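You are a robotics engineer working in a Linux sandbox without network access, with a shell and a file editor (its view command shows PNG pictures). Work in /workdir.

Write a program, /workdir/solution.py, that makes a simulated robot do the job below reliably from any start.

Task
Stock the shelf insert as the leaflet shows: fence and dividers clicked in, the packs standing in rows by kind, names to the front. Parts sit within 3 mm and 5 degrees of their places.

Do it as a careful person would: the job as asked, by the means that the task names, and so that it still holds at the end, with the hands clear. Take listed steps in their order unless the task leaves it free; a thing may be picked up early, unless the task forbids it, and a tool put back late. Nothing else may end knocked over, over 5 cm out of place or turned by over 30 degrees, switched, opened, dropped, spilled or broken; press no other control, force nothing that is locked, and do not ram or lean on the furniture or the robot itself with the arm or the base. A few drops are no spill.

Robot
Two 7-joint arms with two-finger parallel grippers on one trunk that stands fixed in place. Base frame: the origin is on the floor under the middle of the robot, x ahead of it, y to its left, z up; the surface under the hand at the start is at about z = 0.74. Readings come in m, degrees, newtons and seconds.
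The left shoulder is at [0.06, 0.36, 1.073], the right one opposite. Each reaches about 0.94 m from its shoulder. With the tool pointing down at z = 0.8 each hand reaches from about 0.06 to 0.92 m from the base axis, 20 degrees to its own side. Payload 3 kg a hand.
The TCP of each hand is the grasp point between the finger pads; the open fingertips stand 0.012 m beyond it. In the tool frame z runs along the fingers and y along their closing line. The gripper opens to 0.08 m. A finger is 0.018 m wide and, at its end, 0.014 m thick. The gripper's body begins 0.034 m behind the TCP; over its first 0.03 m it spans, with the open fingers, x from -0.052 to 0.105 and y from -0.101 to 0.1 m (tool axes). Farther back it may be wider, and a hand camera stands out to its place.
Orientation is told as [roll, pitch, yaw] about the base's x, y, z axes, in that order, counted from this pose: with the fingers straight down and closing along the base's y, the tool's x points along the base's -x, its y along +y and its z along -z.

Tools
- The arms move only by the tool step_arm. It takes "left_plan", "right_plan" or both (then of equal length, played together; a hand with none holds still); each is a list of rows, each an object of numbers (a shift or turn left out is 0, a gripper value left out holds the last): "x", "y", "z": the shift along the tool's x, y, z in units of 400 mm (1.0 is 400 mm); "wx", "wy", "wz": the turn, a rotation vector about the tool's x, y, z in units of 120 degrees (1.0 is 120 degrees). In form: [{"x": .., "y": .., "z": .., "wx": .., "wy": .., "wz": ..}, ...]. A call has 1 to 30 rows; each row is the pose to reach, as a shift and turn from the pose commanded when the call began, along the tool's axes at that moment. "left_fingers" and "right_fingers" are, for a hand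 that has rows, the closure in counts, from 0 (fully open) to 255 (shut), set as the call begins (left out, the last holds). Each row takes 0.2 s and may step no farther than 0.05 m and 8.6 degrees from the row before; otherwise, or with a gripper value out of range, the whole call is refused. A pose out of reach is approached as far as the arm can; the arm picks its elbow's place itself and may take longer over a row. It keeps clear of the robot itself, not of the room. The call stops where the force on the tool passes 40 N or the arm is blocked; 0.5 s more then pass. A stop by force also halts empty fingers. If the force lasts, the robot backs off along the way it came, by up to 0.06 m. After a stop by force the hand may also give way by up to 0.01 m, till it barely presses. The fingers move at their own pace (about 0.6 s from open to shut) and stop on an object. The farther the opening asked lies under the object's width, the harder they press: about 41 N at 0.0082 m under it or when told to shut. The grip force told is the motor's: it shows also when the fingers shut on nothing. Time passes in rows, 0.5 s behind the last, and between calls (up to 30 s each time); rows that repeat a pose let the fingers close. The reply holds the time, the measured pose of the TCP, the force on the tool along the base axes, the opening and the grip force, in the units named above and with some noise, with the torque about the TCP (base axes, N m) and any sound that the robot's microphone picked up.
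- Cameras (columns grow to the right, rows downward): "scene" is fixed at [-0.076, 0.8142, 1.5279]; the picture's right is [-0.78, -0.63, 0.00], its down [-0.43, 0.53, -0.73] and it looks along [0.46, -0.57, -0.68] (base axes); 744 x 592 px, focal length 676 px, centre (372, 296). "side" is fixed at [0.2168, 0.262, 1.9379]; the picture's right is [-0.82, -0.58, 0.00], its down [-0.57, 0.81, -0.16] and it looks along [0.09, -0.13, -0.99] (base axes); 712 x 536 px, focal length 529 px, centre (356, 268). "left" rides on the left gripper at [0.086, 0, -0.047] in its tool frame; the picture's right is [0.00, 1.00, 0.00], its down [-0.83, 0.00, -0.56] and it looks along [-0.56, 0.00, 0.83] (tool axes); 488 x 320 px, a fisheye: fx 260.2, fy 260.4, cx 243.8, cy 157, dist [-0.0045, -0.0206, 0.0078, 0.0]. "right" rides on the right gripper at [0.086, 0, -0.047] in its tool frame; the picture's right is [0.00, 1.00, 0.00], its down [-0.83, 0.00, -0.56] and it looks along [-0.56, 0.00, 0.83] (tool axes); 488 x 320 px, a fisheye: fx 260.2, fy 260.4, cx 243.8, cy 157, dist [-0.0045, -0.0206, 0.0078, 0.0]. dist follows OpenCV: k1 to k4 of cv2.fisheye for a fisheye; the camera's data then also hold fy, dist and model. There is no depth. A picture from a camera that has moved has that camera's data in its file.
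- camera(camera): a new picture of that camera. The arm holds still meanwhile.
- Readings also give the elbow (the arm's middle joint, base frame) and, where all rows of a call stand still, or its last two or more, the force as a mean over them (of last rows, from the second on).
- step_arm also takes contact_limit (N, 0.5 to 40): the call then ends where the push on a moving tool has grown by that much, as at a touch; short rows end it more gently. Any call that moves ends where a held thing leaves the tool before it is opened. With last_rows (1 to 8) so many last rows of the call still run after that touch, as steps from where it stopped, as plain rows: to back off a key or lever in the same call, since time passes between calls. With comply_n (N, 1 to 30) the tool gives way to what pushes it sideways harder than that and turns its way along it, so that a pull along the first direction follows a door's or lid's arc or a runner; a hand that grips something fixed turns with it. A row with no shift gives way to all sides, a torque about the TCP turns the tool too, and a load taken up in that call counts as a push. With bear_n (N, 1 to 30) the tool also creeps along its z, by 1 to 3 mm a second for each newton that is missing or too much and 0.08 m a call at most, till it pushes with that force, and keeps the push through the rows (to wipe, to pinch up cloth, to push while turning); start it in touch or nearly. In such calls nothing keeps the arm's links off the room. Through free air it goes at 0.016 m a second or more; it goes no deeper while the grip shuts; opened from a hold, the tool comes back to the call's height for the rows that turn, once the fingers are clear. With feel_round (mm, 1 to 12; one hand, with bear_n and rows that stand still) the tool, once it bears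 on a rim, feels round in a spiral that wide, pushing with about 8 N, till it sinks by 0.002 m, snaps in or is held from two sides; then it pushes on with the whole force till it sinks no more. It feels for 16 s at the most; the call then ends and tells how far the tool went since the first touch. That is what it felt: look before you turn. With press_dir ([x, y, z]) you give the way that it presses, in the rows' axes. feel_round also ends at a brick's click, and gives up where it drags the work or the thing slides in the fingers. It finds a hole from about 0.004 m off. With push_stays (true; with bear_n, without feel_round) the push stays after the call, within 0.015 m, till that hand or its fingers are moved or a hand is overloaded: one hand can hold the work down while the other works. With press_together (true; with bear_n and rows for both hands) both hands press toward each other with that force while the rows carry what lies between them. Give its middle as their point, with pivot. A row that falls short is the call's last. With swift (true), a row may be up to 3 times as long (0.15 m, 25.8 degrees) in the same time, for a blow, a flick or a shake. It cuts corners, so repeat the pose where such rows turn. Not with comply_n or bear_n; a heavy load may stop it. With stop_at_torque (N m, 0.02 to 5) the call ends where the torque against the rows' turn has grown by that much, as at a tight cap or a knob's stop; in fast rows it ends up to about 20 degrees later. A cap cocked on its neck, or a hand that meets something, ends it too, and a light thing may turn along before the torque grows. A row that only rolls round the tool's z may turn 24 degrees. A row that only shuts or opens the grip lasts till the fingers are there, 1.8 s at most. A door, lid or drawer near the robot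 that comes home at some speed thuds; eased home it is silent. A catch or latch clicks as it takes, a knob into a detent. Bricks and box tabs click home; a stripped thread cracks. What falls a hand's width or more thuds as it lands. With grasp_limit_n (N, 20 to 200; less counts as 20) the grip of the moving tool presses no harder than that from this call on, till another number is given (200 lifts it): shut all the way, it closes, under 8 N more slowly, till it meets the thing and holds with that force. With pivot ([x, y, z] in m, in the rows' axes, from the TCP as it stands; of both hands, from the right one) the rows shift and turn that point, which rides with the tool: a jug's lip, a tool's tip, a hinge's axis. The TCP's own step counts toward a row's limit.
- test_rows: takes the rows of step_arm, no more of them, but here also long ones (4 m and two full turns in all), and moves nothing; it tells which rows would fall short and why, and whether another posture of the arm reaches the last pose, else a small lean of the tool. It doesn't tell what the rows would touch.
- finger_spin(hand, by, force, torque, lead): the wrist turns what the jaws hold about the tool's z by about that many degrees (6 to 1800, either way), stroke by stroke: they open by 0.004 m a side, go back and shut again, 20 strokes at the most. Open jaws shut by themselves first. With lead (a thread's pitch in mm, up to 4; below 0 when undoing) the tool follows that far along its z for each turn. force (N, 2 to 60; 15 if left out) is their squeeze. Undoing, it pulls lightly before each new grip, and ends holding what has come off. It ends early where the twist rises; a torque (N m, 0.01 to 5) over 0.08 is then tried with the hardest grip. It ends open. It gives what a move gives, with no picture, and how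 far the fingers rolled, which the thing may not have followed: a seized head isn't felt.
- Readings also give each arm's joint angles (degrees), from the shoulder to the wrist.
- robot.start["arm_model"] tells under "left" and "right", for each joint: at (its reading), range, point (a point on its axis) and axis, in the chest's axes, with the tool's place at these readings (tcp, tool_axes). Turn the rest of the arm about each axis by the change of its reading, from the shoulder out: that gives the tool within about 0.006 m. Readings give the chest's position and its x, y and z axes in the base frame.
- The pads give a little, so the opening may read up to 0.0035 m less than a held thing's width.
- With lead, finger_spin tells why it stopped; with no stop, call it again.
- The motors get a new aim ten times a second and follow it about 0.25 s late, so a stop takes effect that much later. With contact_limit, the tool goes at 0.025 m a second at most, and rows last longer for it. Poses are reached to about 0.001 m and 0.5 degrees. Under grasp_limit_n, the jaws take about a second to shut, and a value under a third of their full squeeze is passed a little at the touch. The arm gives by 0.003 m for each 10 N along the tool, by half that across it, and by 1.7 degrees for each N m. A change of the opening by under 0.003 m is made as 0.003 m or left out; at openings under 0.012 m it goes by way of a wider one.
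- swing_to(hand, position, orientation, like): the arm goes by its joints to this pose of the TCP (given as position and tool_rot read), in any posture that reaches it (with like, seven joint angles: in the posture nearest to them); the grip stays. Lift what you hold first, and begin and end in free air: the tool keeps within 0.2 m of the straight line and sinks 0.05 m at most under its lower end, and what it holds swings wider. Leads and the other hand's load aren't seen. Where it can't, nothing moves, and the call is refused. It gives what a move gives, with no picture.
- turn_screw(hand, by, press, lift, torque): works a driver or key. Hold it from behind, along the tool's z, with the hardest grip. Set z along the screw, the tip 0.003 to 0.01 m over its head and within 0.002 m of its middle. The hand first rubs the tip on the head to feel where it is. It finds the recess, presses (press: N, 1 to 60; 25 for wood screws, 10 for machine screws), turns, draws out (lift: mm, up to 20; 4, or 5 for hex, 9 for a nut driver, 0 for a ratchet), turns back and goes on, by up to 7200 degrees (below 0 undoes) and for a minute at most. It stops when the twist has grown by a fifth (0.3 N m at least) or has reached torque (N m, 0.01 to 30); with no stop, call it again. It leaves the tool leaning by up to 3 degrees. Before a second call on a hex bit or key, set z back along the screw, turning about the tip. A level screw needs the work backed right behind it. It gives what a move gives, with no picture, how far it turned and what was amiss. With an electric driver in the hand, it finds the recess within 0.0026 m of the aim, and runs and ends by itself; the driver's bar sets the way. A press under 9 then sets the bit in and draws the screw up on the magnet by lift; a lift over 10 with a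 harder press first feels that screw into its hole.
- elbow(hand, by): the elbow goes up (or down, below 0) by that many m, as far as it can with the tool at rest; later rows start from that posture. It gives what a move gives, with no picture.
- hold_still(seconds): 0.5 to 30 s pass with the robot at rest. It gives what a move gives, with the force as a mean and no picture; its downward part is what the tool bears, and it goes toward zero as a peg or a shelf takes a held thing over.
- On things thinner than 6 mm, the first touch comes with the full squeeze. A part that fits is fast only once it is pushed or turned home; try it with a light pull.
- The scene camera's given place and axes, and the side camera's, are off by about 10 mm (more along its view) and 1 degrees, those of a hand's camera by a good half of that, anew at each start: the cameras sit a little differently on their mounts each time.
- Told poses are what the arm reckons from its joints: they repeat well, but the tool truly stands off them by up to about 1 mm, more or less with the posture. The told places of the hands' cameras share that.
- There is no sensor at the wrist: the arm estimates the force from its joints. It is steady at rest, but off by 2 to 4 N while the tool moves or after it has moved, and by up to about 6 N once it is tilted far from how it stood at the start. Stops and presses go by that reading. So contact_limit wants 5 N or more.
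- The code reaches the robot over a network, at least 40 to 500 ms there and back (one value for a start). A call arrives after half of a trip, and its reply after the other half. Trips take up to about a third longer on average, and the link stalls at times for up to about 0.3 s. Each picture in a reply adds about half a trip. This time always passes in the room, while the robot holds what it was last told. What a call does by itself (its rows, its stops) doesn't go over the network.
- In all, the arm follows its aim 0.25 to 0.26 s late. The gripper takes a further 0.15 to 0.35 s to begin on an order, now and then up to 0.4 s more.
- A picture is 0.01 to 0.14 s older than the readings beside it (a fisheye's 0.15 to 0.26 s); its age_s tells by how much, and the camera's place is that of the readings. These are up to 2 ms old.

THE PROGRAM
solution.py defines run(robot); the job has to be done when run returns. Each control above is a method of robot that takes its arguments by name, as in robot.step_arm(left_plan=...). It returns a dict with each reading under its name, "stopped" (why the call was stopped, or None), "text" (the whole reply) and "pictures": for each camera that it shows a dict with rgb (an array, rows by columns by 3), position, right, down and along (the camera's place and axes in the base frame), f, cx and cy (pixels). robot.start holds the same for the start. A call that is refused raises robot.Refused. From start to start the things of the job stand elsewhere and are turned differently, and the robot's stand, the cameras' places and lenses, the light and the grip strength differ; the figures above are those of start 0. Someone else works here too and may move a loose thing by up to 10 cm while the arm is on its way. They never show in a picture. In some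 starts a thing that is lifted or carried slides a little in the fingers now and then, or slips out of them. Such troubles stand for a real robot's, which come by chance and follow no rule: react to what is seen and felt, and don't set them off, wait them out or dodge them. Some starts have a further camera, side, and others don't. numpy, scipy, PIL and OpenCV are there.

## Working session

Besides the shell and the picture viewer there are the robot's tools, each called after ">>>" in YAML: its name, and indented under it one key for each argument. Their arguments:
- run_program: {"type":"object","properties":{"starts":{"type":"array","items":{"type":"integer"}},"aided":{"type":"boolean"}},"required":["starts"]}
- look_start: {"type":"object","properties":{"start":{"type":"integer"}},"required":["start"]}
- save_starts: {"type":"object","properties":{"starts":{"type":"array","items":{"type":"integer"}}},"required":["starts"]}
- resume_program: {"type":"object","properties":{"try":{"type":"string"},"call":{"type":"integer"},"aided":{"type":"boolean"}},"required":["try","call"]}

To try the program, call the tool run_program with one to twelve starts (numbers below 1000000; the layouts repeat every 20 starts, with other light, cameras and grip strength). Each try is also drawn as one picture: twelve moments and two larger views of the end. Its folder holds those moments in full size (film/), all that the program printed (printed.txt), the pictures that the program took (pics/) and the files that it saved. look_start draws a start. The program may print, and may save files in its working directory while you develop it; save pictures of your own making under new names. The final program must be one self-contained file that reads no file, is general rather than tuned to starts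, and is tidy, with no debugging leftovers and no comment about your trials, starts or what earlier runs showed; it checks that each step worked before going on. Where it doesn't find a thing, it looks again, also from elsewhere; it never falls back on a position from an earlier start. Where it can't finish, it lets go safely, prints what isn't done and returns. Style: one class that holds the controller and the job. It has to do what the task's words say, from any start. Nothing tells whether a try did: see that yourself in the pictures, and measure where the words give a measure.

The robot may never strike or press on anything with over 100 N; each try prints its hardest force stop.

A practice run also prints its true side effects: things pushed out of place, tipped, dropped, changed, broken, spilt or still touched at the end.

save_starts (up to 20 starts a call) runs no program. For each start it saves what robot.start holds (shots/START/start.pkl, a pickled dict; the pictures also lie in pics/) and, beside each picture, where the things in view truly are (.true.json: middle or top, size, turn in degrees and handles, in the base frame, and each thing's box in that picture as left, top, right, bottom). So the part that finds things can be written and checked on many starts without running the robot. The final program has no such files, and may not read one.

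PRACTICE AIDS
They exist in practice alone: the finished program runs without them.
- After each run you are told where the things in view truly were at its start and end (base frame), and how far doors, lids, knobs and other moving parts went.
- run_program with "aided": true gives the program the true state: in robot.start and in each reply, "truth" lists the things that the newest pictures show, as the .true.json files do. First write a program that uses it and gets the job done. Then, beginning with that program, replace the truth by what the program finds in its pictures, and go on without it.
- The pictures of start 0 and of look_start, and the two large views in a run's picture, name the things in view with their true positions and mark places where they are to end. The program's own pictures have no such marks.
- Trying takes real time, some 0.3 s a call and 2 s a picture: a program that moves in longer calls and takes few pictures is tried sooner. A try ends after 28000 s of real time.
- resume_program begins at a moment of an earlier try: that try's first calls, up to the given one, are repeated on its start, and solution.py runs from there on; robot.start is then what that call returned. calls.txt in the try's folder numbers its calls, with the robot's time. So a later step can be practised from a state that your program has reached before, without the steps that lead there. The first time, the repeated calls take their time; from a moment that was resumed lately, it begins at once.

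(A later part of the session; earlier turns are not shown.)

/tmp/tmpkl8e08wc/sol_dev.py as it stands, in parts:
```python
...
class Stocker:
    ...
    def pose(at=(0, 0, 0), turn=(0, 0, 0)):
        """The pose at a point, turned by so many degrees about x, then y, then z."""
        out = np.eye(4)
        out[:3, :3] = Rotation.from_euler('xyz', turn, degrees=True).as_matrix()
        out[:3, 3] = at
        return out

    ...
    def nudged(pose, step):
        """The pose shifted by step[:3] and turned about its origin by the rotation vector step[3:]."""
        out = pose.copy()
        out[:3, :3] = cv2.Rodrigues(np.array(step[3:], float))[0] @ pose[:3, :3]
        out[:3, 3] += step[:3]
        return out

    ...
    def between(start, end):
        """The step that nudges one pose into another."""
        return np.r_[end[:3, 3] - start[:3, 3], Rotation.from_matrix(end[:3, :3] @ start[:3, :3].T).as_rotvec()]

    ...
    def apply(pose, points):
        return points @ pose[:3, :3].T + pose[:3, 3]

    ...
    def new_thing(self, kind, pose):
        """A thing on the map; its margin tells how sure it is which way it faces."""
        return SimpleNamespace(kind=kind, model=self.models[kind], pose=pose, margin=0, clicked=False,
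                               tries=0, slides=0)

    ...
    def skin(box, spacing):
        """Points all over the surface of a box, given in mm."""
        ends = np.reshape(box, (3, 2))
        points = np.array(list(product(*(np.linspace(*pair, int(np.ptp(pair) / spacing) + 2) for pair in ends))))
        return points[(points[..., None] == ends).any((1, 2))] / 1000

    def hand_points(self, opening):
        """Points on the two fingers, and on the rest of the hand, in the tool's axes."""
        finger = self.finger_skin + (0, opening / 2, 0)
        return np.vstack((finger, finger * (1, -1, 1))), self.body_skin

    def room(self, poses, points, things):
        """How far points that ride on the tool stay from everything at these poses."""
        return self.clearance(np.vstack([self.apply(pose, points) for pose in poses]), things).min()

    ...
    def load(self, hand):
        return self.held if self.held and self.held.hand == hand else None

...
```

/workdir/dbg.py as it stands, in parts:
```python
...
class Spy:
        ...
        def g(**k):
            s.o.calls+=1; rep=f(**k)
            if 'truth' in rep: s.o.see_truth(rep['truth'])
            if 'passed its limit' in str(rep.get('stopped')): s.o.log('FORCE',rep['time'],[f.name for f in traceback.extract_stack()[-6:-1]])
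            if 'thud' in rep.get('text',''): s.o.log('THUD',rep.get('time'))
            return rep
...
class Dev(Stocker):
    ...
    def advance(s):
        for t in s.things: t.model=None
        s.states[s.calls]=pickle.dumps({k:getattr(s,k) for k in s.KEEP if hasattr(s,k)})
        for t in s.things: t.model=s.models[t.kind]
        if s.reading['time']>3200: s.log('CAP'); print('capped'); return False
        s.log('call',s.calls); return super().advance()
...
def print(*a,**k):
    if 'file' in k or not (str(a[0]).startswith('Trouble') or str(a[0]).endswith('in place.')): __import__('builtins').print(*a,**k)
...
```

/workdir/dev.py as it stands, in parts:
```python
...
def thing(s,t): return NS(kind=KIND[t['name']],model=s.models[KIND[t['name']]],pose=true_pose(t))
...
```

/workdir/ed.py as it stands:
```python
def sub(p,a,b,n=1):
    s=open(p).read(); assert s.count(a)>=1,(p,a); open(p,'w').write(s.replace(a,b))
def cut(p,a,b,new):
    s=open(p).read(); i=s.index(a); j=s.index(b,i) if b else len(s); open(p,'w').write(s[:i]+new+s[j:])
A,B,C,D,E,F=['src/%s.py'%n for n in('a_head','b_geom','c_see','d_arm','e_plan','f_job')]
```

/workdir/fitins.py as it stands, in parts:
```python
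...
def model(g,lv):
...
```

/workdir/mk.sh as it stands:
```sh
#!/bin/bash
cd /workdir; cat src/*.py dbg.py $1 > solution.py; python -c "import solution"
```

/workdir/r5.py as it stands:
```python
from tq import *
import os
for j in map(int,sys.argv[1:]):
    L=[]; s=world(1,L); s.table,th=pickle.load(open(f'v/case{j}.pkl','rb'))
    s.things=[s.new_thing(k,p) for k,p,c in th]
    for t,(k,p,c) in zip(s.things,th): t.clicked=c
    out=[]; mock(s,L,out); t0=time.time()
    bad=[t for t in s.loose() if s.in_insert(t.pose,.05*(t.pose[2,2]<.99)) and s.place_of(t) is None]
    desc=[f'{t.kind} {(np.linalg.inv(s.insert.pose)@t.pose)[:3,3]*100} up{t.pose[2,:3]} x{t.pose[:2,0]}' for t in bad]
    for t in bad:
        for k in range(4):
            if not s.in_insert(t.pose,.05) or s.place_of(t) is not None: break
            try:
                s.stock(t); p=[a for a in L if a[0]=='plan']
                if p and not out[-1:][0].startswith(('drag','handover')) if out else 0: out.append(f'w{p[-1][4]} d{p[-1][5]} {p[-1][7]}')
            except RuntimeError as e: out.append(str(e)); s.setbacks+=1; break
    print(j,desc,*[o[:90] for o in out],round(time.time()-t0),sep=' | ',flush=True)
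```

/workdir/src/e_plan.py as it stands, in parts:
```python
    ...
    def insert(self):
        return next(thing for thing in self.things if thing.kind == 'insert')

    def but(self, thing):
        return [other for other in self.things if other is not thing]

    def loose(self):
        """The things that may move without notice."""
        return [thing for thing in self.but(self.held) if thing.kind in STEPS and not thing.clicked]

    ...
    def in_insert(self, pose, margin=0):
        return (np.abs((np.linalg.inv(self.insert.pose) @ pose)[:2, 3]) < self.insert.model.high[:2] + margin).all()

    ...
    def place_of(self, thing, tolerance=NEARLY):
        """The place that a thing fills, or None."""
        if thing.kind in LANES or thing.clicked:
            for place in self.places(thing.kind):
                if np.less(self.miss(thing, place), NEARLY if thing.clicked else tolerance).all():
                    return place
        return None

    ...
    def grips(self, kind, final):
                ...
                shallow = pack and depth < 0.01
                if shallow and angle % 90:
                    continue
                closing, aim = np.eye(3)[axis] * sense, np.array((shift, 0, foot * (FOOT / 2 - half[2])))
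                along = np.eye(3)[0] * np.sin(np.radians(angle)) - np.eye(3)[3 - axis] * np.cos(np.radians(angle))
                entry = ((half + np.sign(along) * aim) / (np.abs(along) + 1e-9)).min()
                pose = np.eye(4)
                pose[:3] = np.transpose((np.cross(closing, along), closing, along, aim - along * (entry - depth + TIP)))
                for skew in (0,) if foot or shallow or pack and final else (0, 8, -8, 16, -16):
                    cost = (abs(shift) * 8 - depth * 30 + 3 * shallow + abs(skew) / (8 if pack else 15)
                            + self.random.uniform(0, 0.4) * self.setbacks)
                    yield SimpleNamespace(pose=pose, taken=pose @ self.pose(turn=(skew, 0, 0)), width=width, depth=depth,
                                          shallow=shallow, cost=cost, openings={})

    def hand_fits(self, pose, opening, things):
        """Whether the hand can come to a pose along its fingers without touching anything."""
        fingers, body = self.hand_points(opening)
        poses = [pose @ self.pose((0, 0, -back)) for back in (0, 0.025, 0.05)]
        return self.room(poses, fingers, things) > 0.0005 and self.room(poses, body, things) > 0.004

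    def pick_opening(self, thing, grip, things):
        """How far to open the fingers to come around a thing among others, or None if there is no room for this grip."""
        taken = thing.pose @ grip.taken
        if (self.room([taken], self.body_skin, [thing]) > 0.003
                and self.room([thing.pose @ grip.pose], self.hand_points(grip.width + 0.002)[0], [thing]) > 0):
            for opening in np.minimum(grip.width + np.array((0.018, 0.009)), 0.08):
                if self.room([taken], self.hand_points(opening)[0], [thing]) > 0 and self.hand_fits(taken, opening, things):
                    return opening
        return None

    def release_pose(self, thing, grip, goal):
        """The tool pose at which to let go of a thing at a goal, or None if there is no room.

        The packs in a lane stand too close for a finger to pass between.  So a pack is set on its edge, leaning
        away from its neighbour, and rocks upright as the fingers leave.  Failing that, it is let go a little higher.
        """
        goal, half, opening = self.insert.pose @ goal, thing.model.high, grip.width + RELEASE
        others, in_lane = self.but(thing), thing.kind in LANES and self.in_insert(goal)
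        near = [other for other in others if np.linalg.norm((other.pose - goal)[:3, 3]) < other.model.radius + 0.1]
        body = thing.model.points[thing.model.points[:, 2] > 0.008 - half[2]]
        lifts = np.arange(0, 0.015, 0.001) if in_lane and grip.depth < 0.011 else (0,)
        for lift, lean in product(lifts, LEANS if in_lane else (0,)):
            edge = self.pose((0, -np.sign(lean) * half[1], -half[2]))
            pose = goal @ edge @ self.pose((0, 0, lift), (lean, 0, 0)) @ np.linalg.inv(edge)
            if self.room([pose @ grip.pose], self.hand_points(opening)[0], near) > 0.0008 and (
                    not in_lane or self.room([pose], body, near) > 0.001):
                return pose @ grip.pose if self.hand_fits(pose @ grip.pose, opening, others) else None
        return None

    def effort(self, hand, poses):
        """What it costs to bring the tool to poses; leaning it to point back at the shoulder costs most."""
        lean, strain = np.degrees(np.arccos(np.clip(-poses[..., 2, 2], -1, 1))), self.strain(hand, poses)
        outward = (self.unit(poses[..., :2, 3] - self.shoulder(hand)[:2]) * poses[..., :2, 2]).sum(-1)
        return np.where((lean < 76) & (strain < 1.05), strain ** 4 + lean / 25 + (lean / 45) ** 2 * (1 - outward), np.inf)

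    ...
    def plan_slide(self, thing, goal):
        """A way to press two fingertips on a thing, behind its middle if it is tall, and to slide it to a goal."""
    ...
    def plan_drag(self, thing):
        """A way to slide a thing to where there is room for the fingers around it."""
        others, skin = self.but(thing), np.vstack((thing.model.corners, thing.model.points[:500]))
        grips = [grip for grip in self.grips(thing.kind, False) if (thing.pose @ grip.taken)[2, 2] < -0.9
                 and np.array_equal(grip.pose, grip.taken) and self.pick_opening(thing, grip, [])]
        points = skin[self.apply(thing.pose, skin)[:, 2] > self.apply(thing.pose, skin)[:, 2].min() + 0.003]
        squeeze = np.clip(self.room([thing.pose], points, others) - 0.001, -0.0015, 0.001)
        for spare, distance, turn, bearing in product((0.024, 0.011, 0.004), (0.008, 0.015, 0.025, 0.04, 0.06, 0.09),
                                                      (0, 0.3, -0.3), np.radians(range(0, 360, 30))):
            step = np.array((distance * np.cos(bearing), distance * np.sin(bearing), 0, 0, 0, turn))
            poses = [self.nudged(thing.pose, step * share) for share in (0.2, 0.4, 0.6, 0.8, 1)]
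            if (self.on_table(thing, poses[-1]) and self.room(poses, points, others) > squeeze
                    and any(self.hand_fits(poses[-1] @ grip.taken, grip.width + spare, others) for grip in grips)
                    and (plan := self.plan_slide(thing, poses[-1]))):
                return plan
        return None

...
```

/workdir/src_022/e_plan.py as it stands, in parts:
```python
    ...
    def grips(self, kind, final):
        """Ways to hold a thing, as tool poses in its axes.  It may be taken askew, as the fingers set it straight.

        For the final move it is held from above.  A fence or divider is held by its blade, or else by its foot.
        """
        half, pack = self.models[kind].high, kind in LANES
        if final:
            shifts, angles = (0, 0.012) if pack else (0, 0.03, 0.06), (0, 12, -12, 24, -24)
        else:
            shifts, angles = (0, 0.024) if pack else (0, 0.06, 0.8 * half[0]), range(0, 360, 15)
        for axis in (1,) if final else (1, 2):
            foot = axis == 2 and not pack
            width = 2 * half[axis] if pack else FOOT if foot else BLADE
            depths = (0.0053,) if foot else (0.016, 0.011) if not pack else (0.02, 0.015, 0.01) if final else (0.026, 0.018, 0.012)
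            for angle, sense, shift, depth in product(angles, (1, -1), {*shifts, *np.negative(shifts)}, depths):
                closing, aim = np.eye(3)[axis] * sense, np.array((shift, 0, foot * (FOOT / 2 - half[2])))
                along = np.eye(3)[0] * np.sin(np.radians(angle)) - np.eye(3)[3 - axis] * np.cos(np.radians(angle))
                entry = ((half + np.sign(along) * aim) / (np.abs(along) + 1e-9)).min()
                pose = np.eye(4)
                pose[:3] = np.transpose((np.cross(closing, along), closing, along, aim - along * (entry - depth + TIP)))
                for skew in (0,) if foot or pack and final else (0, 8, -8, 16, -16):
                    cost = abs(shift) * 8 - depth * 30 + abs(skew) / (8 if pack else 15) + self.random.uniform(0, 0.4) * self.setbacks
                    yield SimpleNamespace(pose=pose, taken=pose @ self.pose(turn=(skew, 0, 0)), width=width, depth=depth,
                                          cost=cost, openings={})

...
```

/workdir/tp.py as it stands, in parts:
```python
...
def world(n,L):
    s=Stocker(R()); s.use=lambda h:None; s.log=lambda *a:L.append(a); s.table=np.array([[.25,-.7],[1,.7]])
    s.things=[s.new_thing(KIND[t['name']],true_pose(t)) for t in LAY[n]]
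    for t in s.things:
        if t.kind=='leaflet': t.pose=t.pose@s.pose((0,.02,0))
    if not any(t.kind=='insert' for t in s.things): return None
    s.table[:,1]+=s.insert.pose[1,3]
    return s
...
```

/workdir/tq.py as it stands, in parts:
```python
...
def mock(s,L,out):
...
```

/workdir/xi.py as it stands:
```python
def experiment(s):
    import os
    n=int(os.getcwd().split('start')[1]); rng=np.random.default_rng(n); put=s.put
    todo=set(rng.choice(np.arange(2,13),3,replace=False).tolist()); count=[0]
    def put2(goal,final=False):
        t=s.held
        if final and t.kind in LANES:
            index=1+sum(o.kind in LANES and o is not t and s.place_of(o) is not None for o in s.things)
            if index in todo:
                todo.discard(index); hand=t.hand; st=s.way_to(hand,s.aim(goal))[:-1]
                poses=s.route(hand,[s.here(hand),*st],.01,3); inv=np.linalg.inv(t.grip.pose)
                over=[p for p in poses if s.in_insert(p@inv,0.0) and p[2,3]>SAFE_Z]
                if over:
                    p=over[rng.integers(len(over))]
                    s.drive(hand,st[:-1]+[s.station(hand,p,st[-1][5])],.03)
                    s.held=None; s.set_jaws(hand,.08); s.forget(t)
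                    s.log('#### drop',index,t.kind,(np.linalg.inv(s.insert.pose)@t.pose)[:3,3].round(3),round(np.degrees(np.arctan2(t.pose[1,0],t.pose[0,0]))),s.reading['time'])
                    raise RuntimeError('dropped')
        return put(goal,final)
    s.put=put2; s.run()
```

```bash
cd /workdir; python - <<'E'
from ed import *
cut(E,"""        taken = thing.pose @ grip.taken
        if (""","""    def release_pose""","""        taken, shut = thing.pose @ grip.taken, self.hand_points(grip.width + 0.002)[0]
        if (self.room([taken], self.body_skin, [thing]) > 0.003 and self.room([thing.pose @ grip.pose], shut, [thing]) > 0
                and self.room([taken], shut, things) > 0):
            for opening in np.minimum(grip.width + np.array((0.018, 0.009)), 0.08):
                if self.room([taken], self.hand_points(opening)[0], [thing]) > -0.0015 and self.hand_fits(taken, opening, things):
                    return opening
        return None

""")
sub(E,"""                    and any(self.hand_fits(poses[-1] @ grip.taken, grip.width + spare, others) for grip in grips)
""","""                    and any(all(self.hand_fits(poses[-1] @ grip.pose, grip.width + more, others) for more in (spare, 0.002))
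                            for grip in grips)
""")
sub(E,"""                for skew in (0,) if foot or shallow or pack and final else (0, 8, -8, 16, -16):
""","""                for skew in (0,) if foot or pack and final else (0, 8, -8, 16, -16):
                    if depth - width / 2 * np.sin(np.radians(abs(skew))) < 0.004:
                        break
""")
E
(OMP_NUM_THREADS=1 python r5.py 6 10 23 5 17 > o0 2>&1 &  OMP_NUM_THREADS=1 python r5.py 19 13 16 4 > o1 2>&1; wait); sort -n o0 o1 | cut -c1-330
```

```text
4 | ['day [11.4   3.47  3.1 ] up[0. 1. 0.] x[-0.09 -1.  ]'] | handover day ('right', np.float64(5.02), 0, np.float64(0.079), 0.018) | 8
5 | ['night [-0.21  6.82  4.15] up[ 0. -1. -0.] x[-1. -0.]'] | aside night [ 0.6  -0.05]>[0.56 0.28] up=-0 | w0.079 d0.008 [-0.  0. -1.] | 7
6 | ['night [-0.33  3.57  5.89] up[-0.01 -0.69  0.73] x[ 0.93 -0.37]'] | aside night [0.47 0.05]>[ 0.41 -0.25] up=1 | w0.055 d0.012 [-0.74  0.01 -0.68] | 4
10 | ['day [-11.92   9.74   5.21] up[ 0.29 -0.93  0.25] x[ 0.71 -0.64]'] | aside liner [0.6 0.3]>[0.59 0.4 ] up=1 | w0.045 d0.026 [ 0.  0. -1.] | there is no way to take the day | 22
13 | ['liner [-11.88  16.79   2.25] up[-0. -1.  0.] x[ 0.03 -1.  ]'] | drag liner [ 0.01  8.94 30.  ] | handover liner ('left', np.float64(4.99), 0, np.float64(0.068), 0.018) | 36
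16 | ['day [-11.27   2.73   5.35] up[0. 0. 1.] x[ 0.14 -0.99]'] | aside day [0.51 0.11]>[ 0.69 -0.11] up=1 | w0.034 d0.012 [-0.07  0.5  -0.87] | 3
17 | ['night [0.57 1.68 4.15] up[-0. -1. -0.] x[0.99 0.14]'] | aside night [ 0.5  -0.01]>[0.57 0.41] up=-0 | w0.079 d0.008 [ 0.  0. -1.] | 7
19 | ['day [-11.04   0.49   3.1 ] up[-0.  1. -0.] x[1. 0.]'] | there is no way to take the day | 43
23 | ['night [-0.02  7.94  5.35] up[ 0.  0. -1.] x[ 0.06 -1.  ]'] | drag night [ 0.8  0.  -0. ] | handover night ('left', np.float64(10.6), 0, np.float64(0.055), 0.012) | 24
```

```bash
cd /workdir; cat > q2.py <<'E'
from tq import *
def case(j):
    L=[]; s=world(1,L); s.table,th=pickle.load(open(f'v/case{j}.pkl','rb'))
    s.things=[s.new_thing(k,p) for k,p,c in th]
    for t,(k,p,c) in zip(s.things,th): t.clicked=c
    out=[]; mock(s,L,out)
    bad=[t for t in s.loose() if s.in_insert(t.pose,.05*(t.pose[2,2]<.99)) and s.place_of(t) is None]
    return s,bad[0],L,out
if __name__=='__main__':
  s,t,L,out=case(19); I=np.linalg.inv(s.insert.pose)
  for o in s.things:
    if s.in_insert(o.pose,.1): print(o.kind,(I@o.pose)[:3,3]*1000)
  others=s.but(t); skin=np.vstack((t.model.corners,t.model.points[:500])); points=skin[s.apply(t.pose,skin)[:,2]>s.apply(t.pose,skin)[:,2].min()+.003]
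  grips=[g for g in s.grips('day',False) if (t.pose@g.taken)[2,2]<-.9 and np.array_equal(g.pose,g.taken) and s.pick_opening(t,g,[])]
  print(len(grips))
  for d in (0,.008,.013,.015,.017,.02):
    p=s.nudged(t.pose,(0,d,0,0,0,0)); f=[(s.room([p@g.pose],s.hand_points(g.width+.004)[0],others),s.room([p@g.pose],s.body_skin,others),g.depth) for g in grips]
    print(d,s.room([p],points,others),np.array(sorted(f,key=lambda a:-min(a[0],a[1]-.003))[0])*1000, s.plan_slide(t,p) is not None)
E
python q2.py
```

```text
insert [0. 0. 0.]
fence [  0.  -91.5  26. ]
day [-112.48  -67.02   53.5 ]
divider [57. 19. 34.]
divider [-57.  19.  34.]
day [-110.45    4.92   31.  ]
60
0 0.005666666666666717 [-1.66  1.47 12.  ] True
0.008 0.005666666666666717 [-1.95  1.3  12.  ] True
0.013 0.005666666666666717 [-0.95  2.62 18.  ] True
0.015 0.004052809525980611 [-1.05  7.38 12.  ] True
0.017 0.0020528117214277664 [ 0.95  7.38 12.  ] True
0.02 -0.0009471849854014724 [ 3.95  7.38 12.  ] True
```

```bash
cd /workdir; python - <<'E'
from ed import *
sub(E,"""        for spare, distance, turn, bearing in product((0.024, 0.011, 0.004), (0.008, 0.015, 0.025, 0.04, 0.06, 0.09),
                                                      (0, 0.3, -0.3), np.radians(range(0, 360, 30))):
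""","""        distances, bearings = (*np.arange(0.008, 0.03, 0.003), 0.04, 0.06, 0.09), np.radians(range(0, 360, 30))
        for spare, distance, turn, bearing in product((0.024, 0.011, 0.003), distances, (0, 0.3, -0.3), bearings):
""")
E
grep -A14 'pic 117' runs/023_start207/log.txt | grep -vE 'guess' | cut -c1-160;  grep -A60 'pic 117' runs/023_start207/log.txt | grep -E '^(==|handover|plan|took|short|hover|PUT|TROU|no )' | cut -c1-170 | head -12; cat > q3.py <<'E'
from q2 import *
s,t,L,out=case(10); others=s.but(t); rows=[]
for g in s.grips('day',False):
    T=t.pose@g.taken
    if min(s.effort(h,T) for h in M.SIDES)<np.inf:
        op=min(g.width+.009,.08); f,b=s.hand_points(op)
        rows.append((g.width,g.depth,np.degrees(s.between(g.pose,g.taken)[3:]).__abs__().max(),s.room([T],s.body_skin,[t])-.003,s.room([T],f,[t])+.0015,s.room([T],s.hand_points(g.width+.002)[0],others),s.room([T],f,others)-.0005,s.room([T],b,others)-.004,T[2,2]))
rows=np.array(rows); rows=rows[np.argsort(-rows[:,3:8].min(1))]; rows[:,[0,1,3,4,5,6,7]]*=1000; print(rows[:8].round(1))
E
python q3.py; python r5.py 19
```

```text
TROUBLE dropped 697.8 pic 117
call 448
anchor 14 1 0.89 [0.08 -0.06 -0.05] err[0.7 0.4 0 -0]
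call 505
== day [0.531 0.171 0.791] 775.1 pic 134
examine day (0.4 0.79 0.82 0.41 0.63 0.3) 0.04794 err[-1.2 -0.6 0.8 -2.3]tilt76
examine day (0.43 0.83 0.76 0.79 0.76 0.3) 0.15 err[-0.5 0.1 0.2 0.3]tilt76
no plan True 54
TROUBLE dropped 697.8 pic 117
== day [0.531 0.171 0.791] 775.1 pic 134
no plan True 54
no plan False 5304
no plan True 54
no plan False 5304
handover right 8.85 0 0.079 0.012 [(-0.5 0.866 0) (0.01 -0.017 -0)] [(0.866 0 -0.5) (-0.033 0 0.019)] [-0.14 0.71 -0.69] [0.42 -0.85 -0.32]
hover (0.36 0.86 0.74 1.16 0.76 0.3) err[0.1 0.5 -0.4 -0.2]tilt76 [-0.1 0 -0.6 -0.2 0 -0.6]
took 0.0792
plan left 4.96 0 0.034 0.018 [-0.035 0 0.035] [0.18 -0.89 -0.42] [(0.612 -0.354 -0.707) (0.535 0.516 0.815)]
hover (0.25 0.93 0 0.28 0 0.33) err[-1.9 -0.6 -1.8 2.5]tilt51 [0 0 0 0 0 0]
took 0.0348
[[79.  12.   6.9  9.7 -0.1  1.5  1.2  7.5 -1. ]
 [79.  12.   6.9  9.6 -0.1  1.5  1.2  7.5 -1. ]
 [79.  18.   6.9  4.4 -0.1  1.1  0.4  1.8 -1. ]
 [79.  18.   6.9  4.3 -0.1  1.1  0.4  1.9 -1. ]
 [79.  12.   5.7 23.4 -0.1 -0.7 -1.1 21.9 -0.9]
 [79.  12.   5.7 23.3 -0.1 -0.7 -1.1 13.5 -0.9]
 [79.  12.   7.7 21.9 -0.1 -1.7 -1.8  2.6 -1. ]
 [79.  12.   5.7  7.7 -0.1 -1.5 -1.9 10.5 -0.9]]
19 | ['day [-11.04   0.49   3.1 ] up[-0.  1. -0.] x[1. 0.]'] | drag day [0.  1.7 0. ] | aside day [0.44 0.13]>[0.56 0.47] up=0 | w0.079 d0.012 [-0. -0. -1.] | 60
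```

```bash
cd /workdir; python - <<'E'
from ed import *
sub(E,"[thing]) > -0.0015 and self.hand_fits","[thing]) > -0.002 and self.hand_fits")
sub('dbg.py',"time']>3200","time']>2700")
E
OMP_NUM_THREADS=1 python r5.py 10 | cut -c1-250 & OMP_NUM_THREADS=1 python tq.py 0 3 7| paste -sd' ' | cut -c1-900; wait; ./mk.sh xi.py; cp -r src src_024
```

```text
10 | ['day [-11.92   9.74   5.21] up[ 0.29 -0.93  0.25] x[ 0.71 -0.64]'] | handover day ('right', np.float64(7.56), 0, np.float64(0.079), 0.018) | 7
0   aside day [0.38 0.35]>[ 0.71 -0.39] up=1   handover divider ('left', np.float64(5.62), 0, 0.006, 0.0053)   38 3   3 7   3
```

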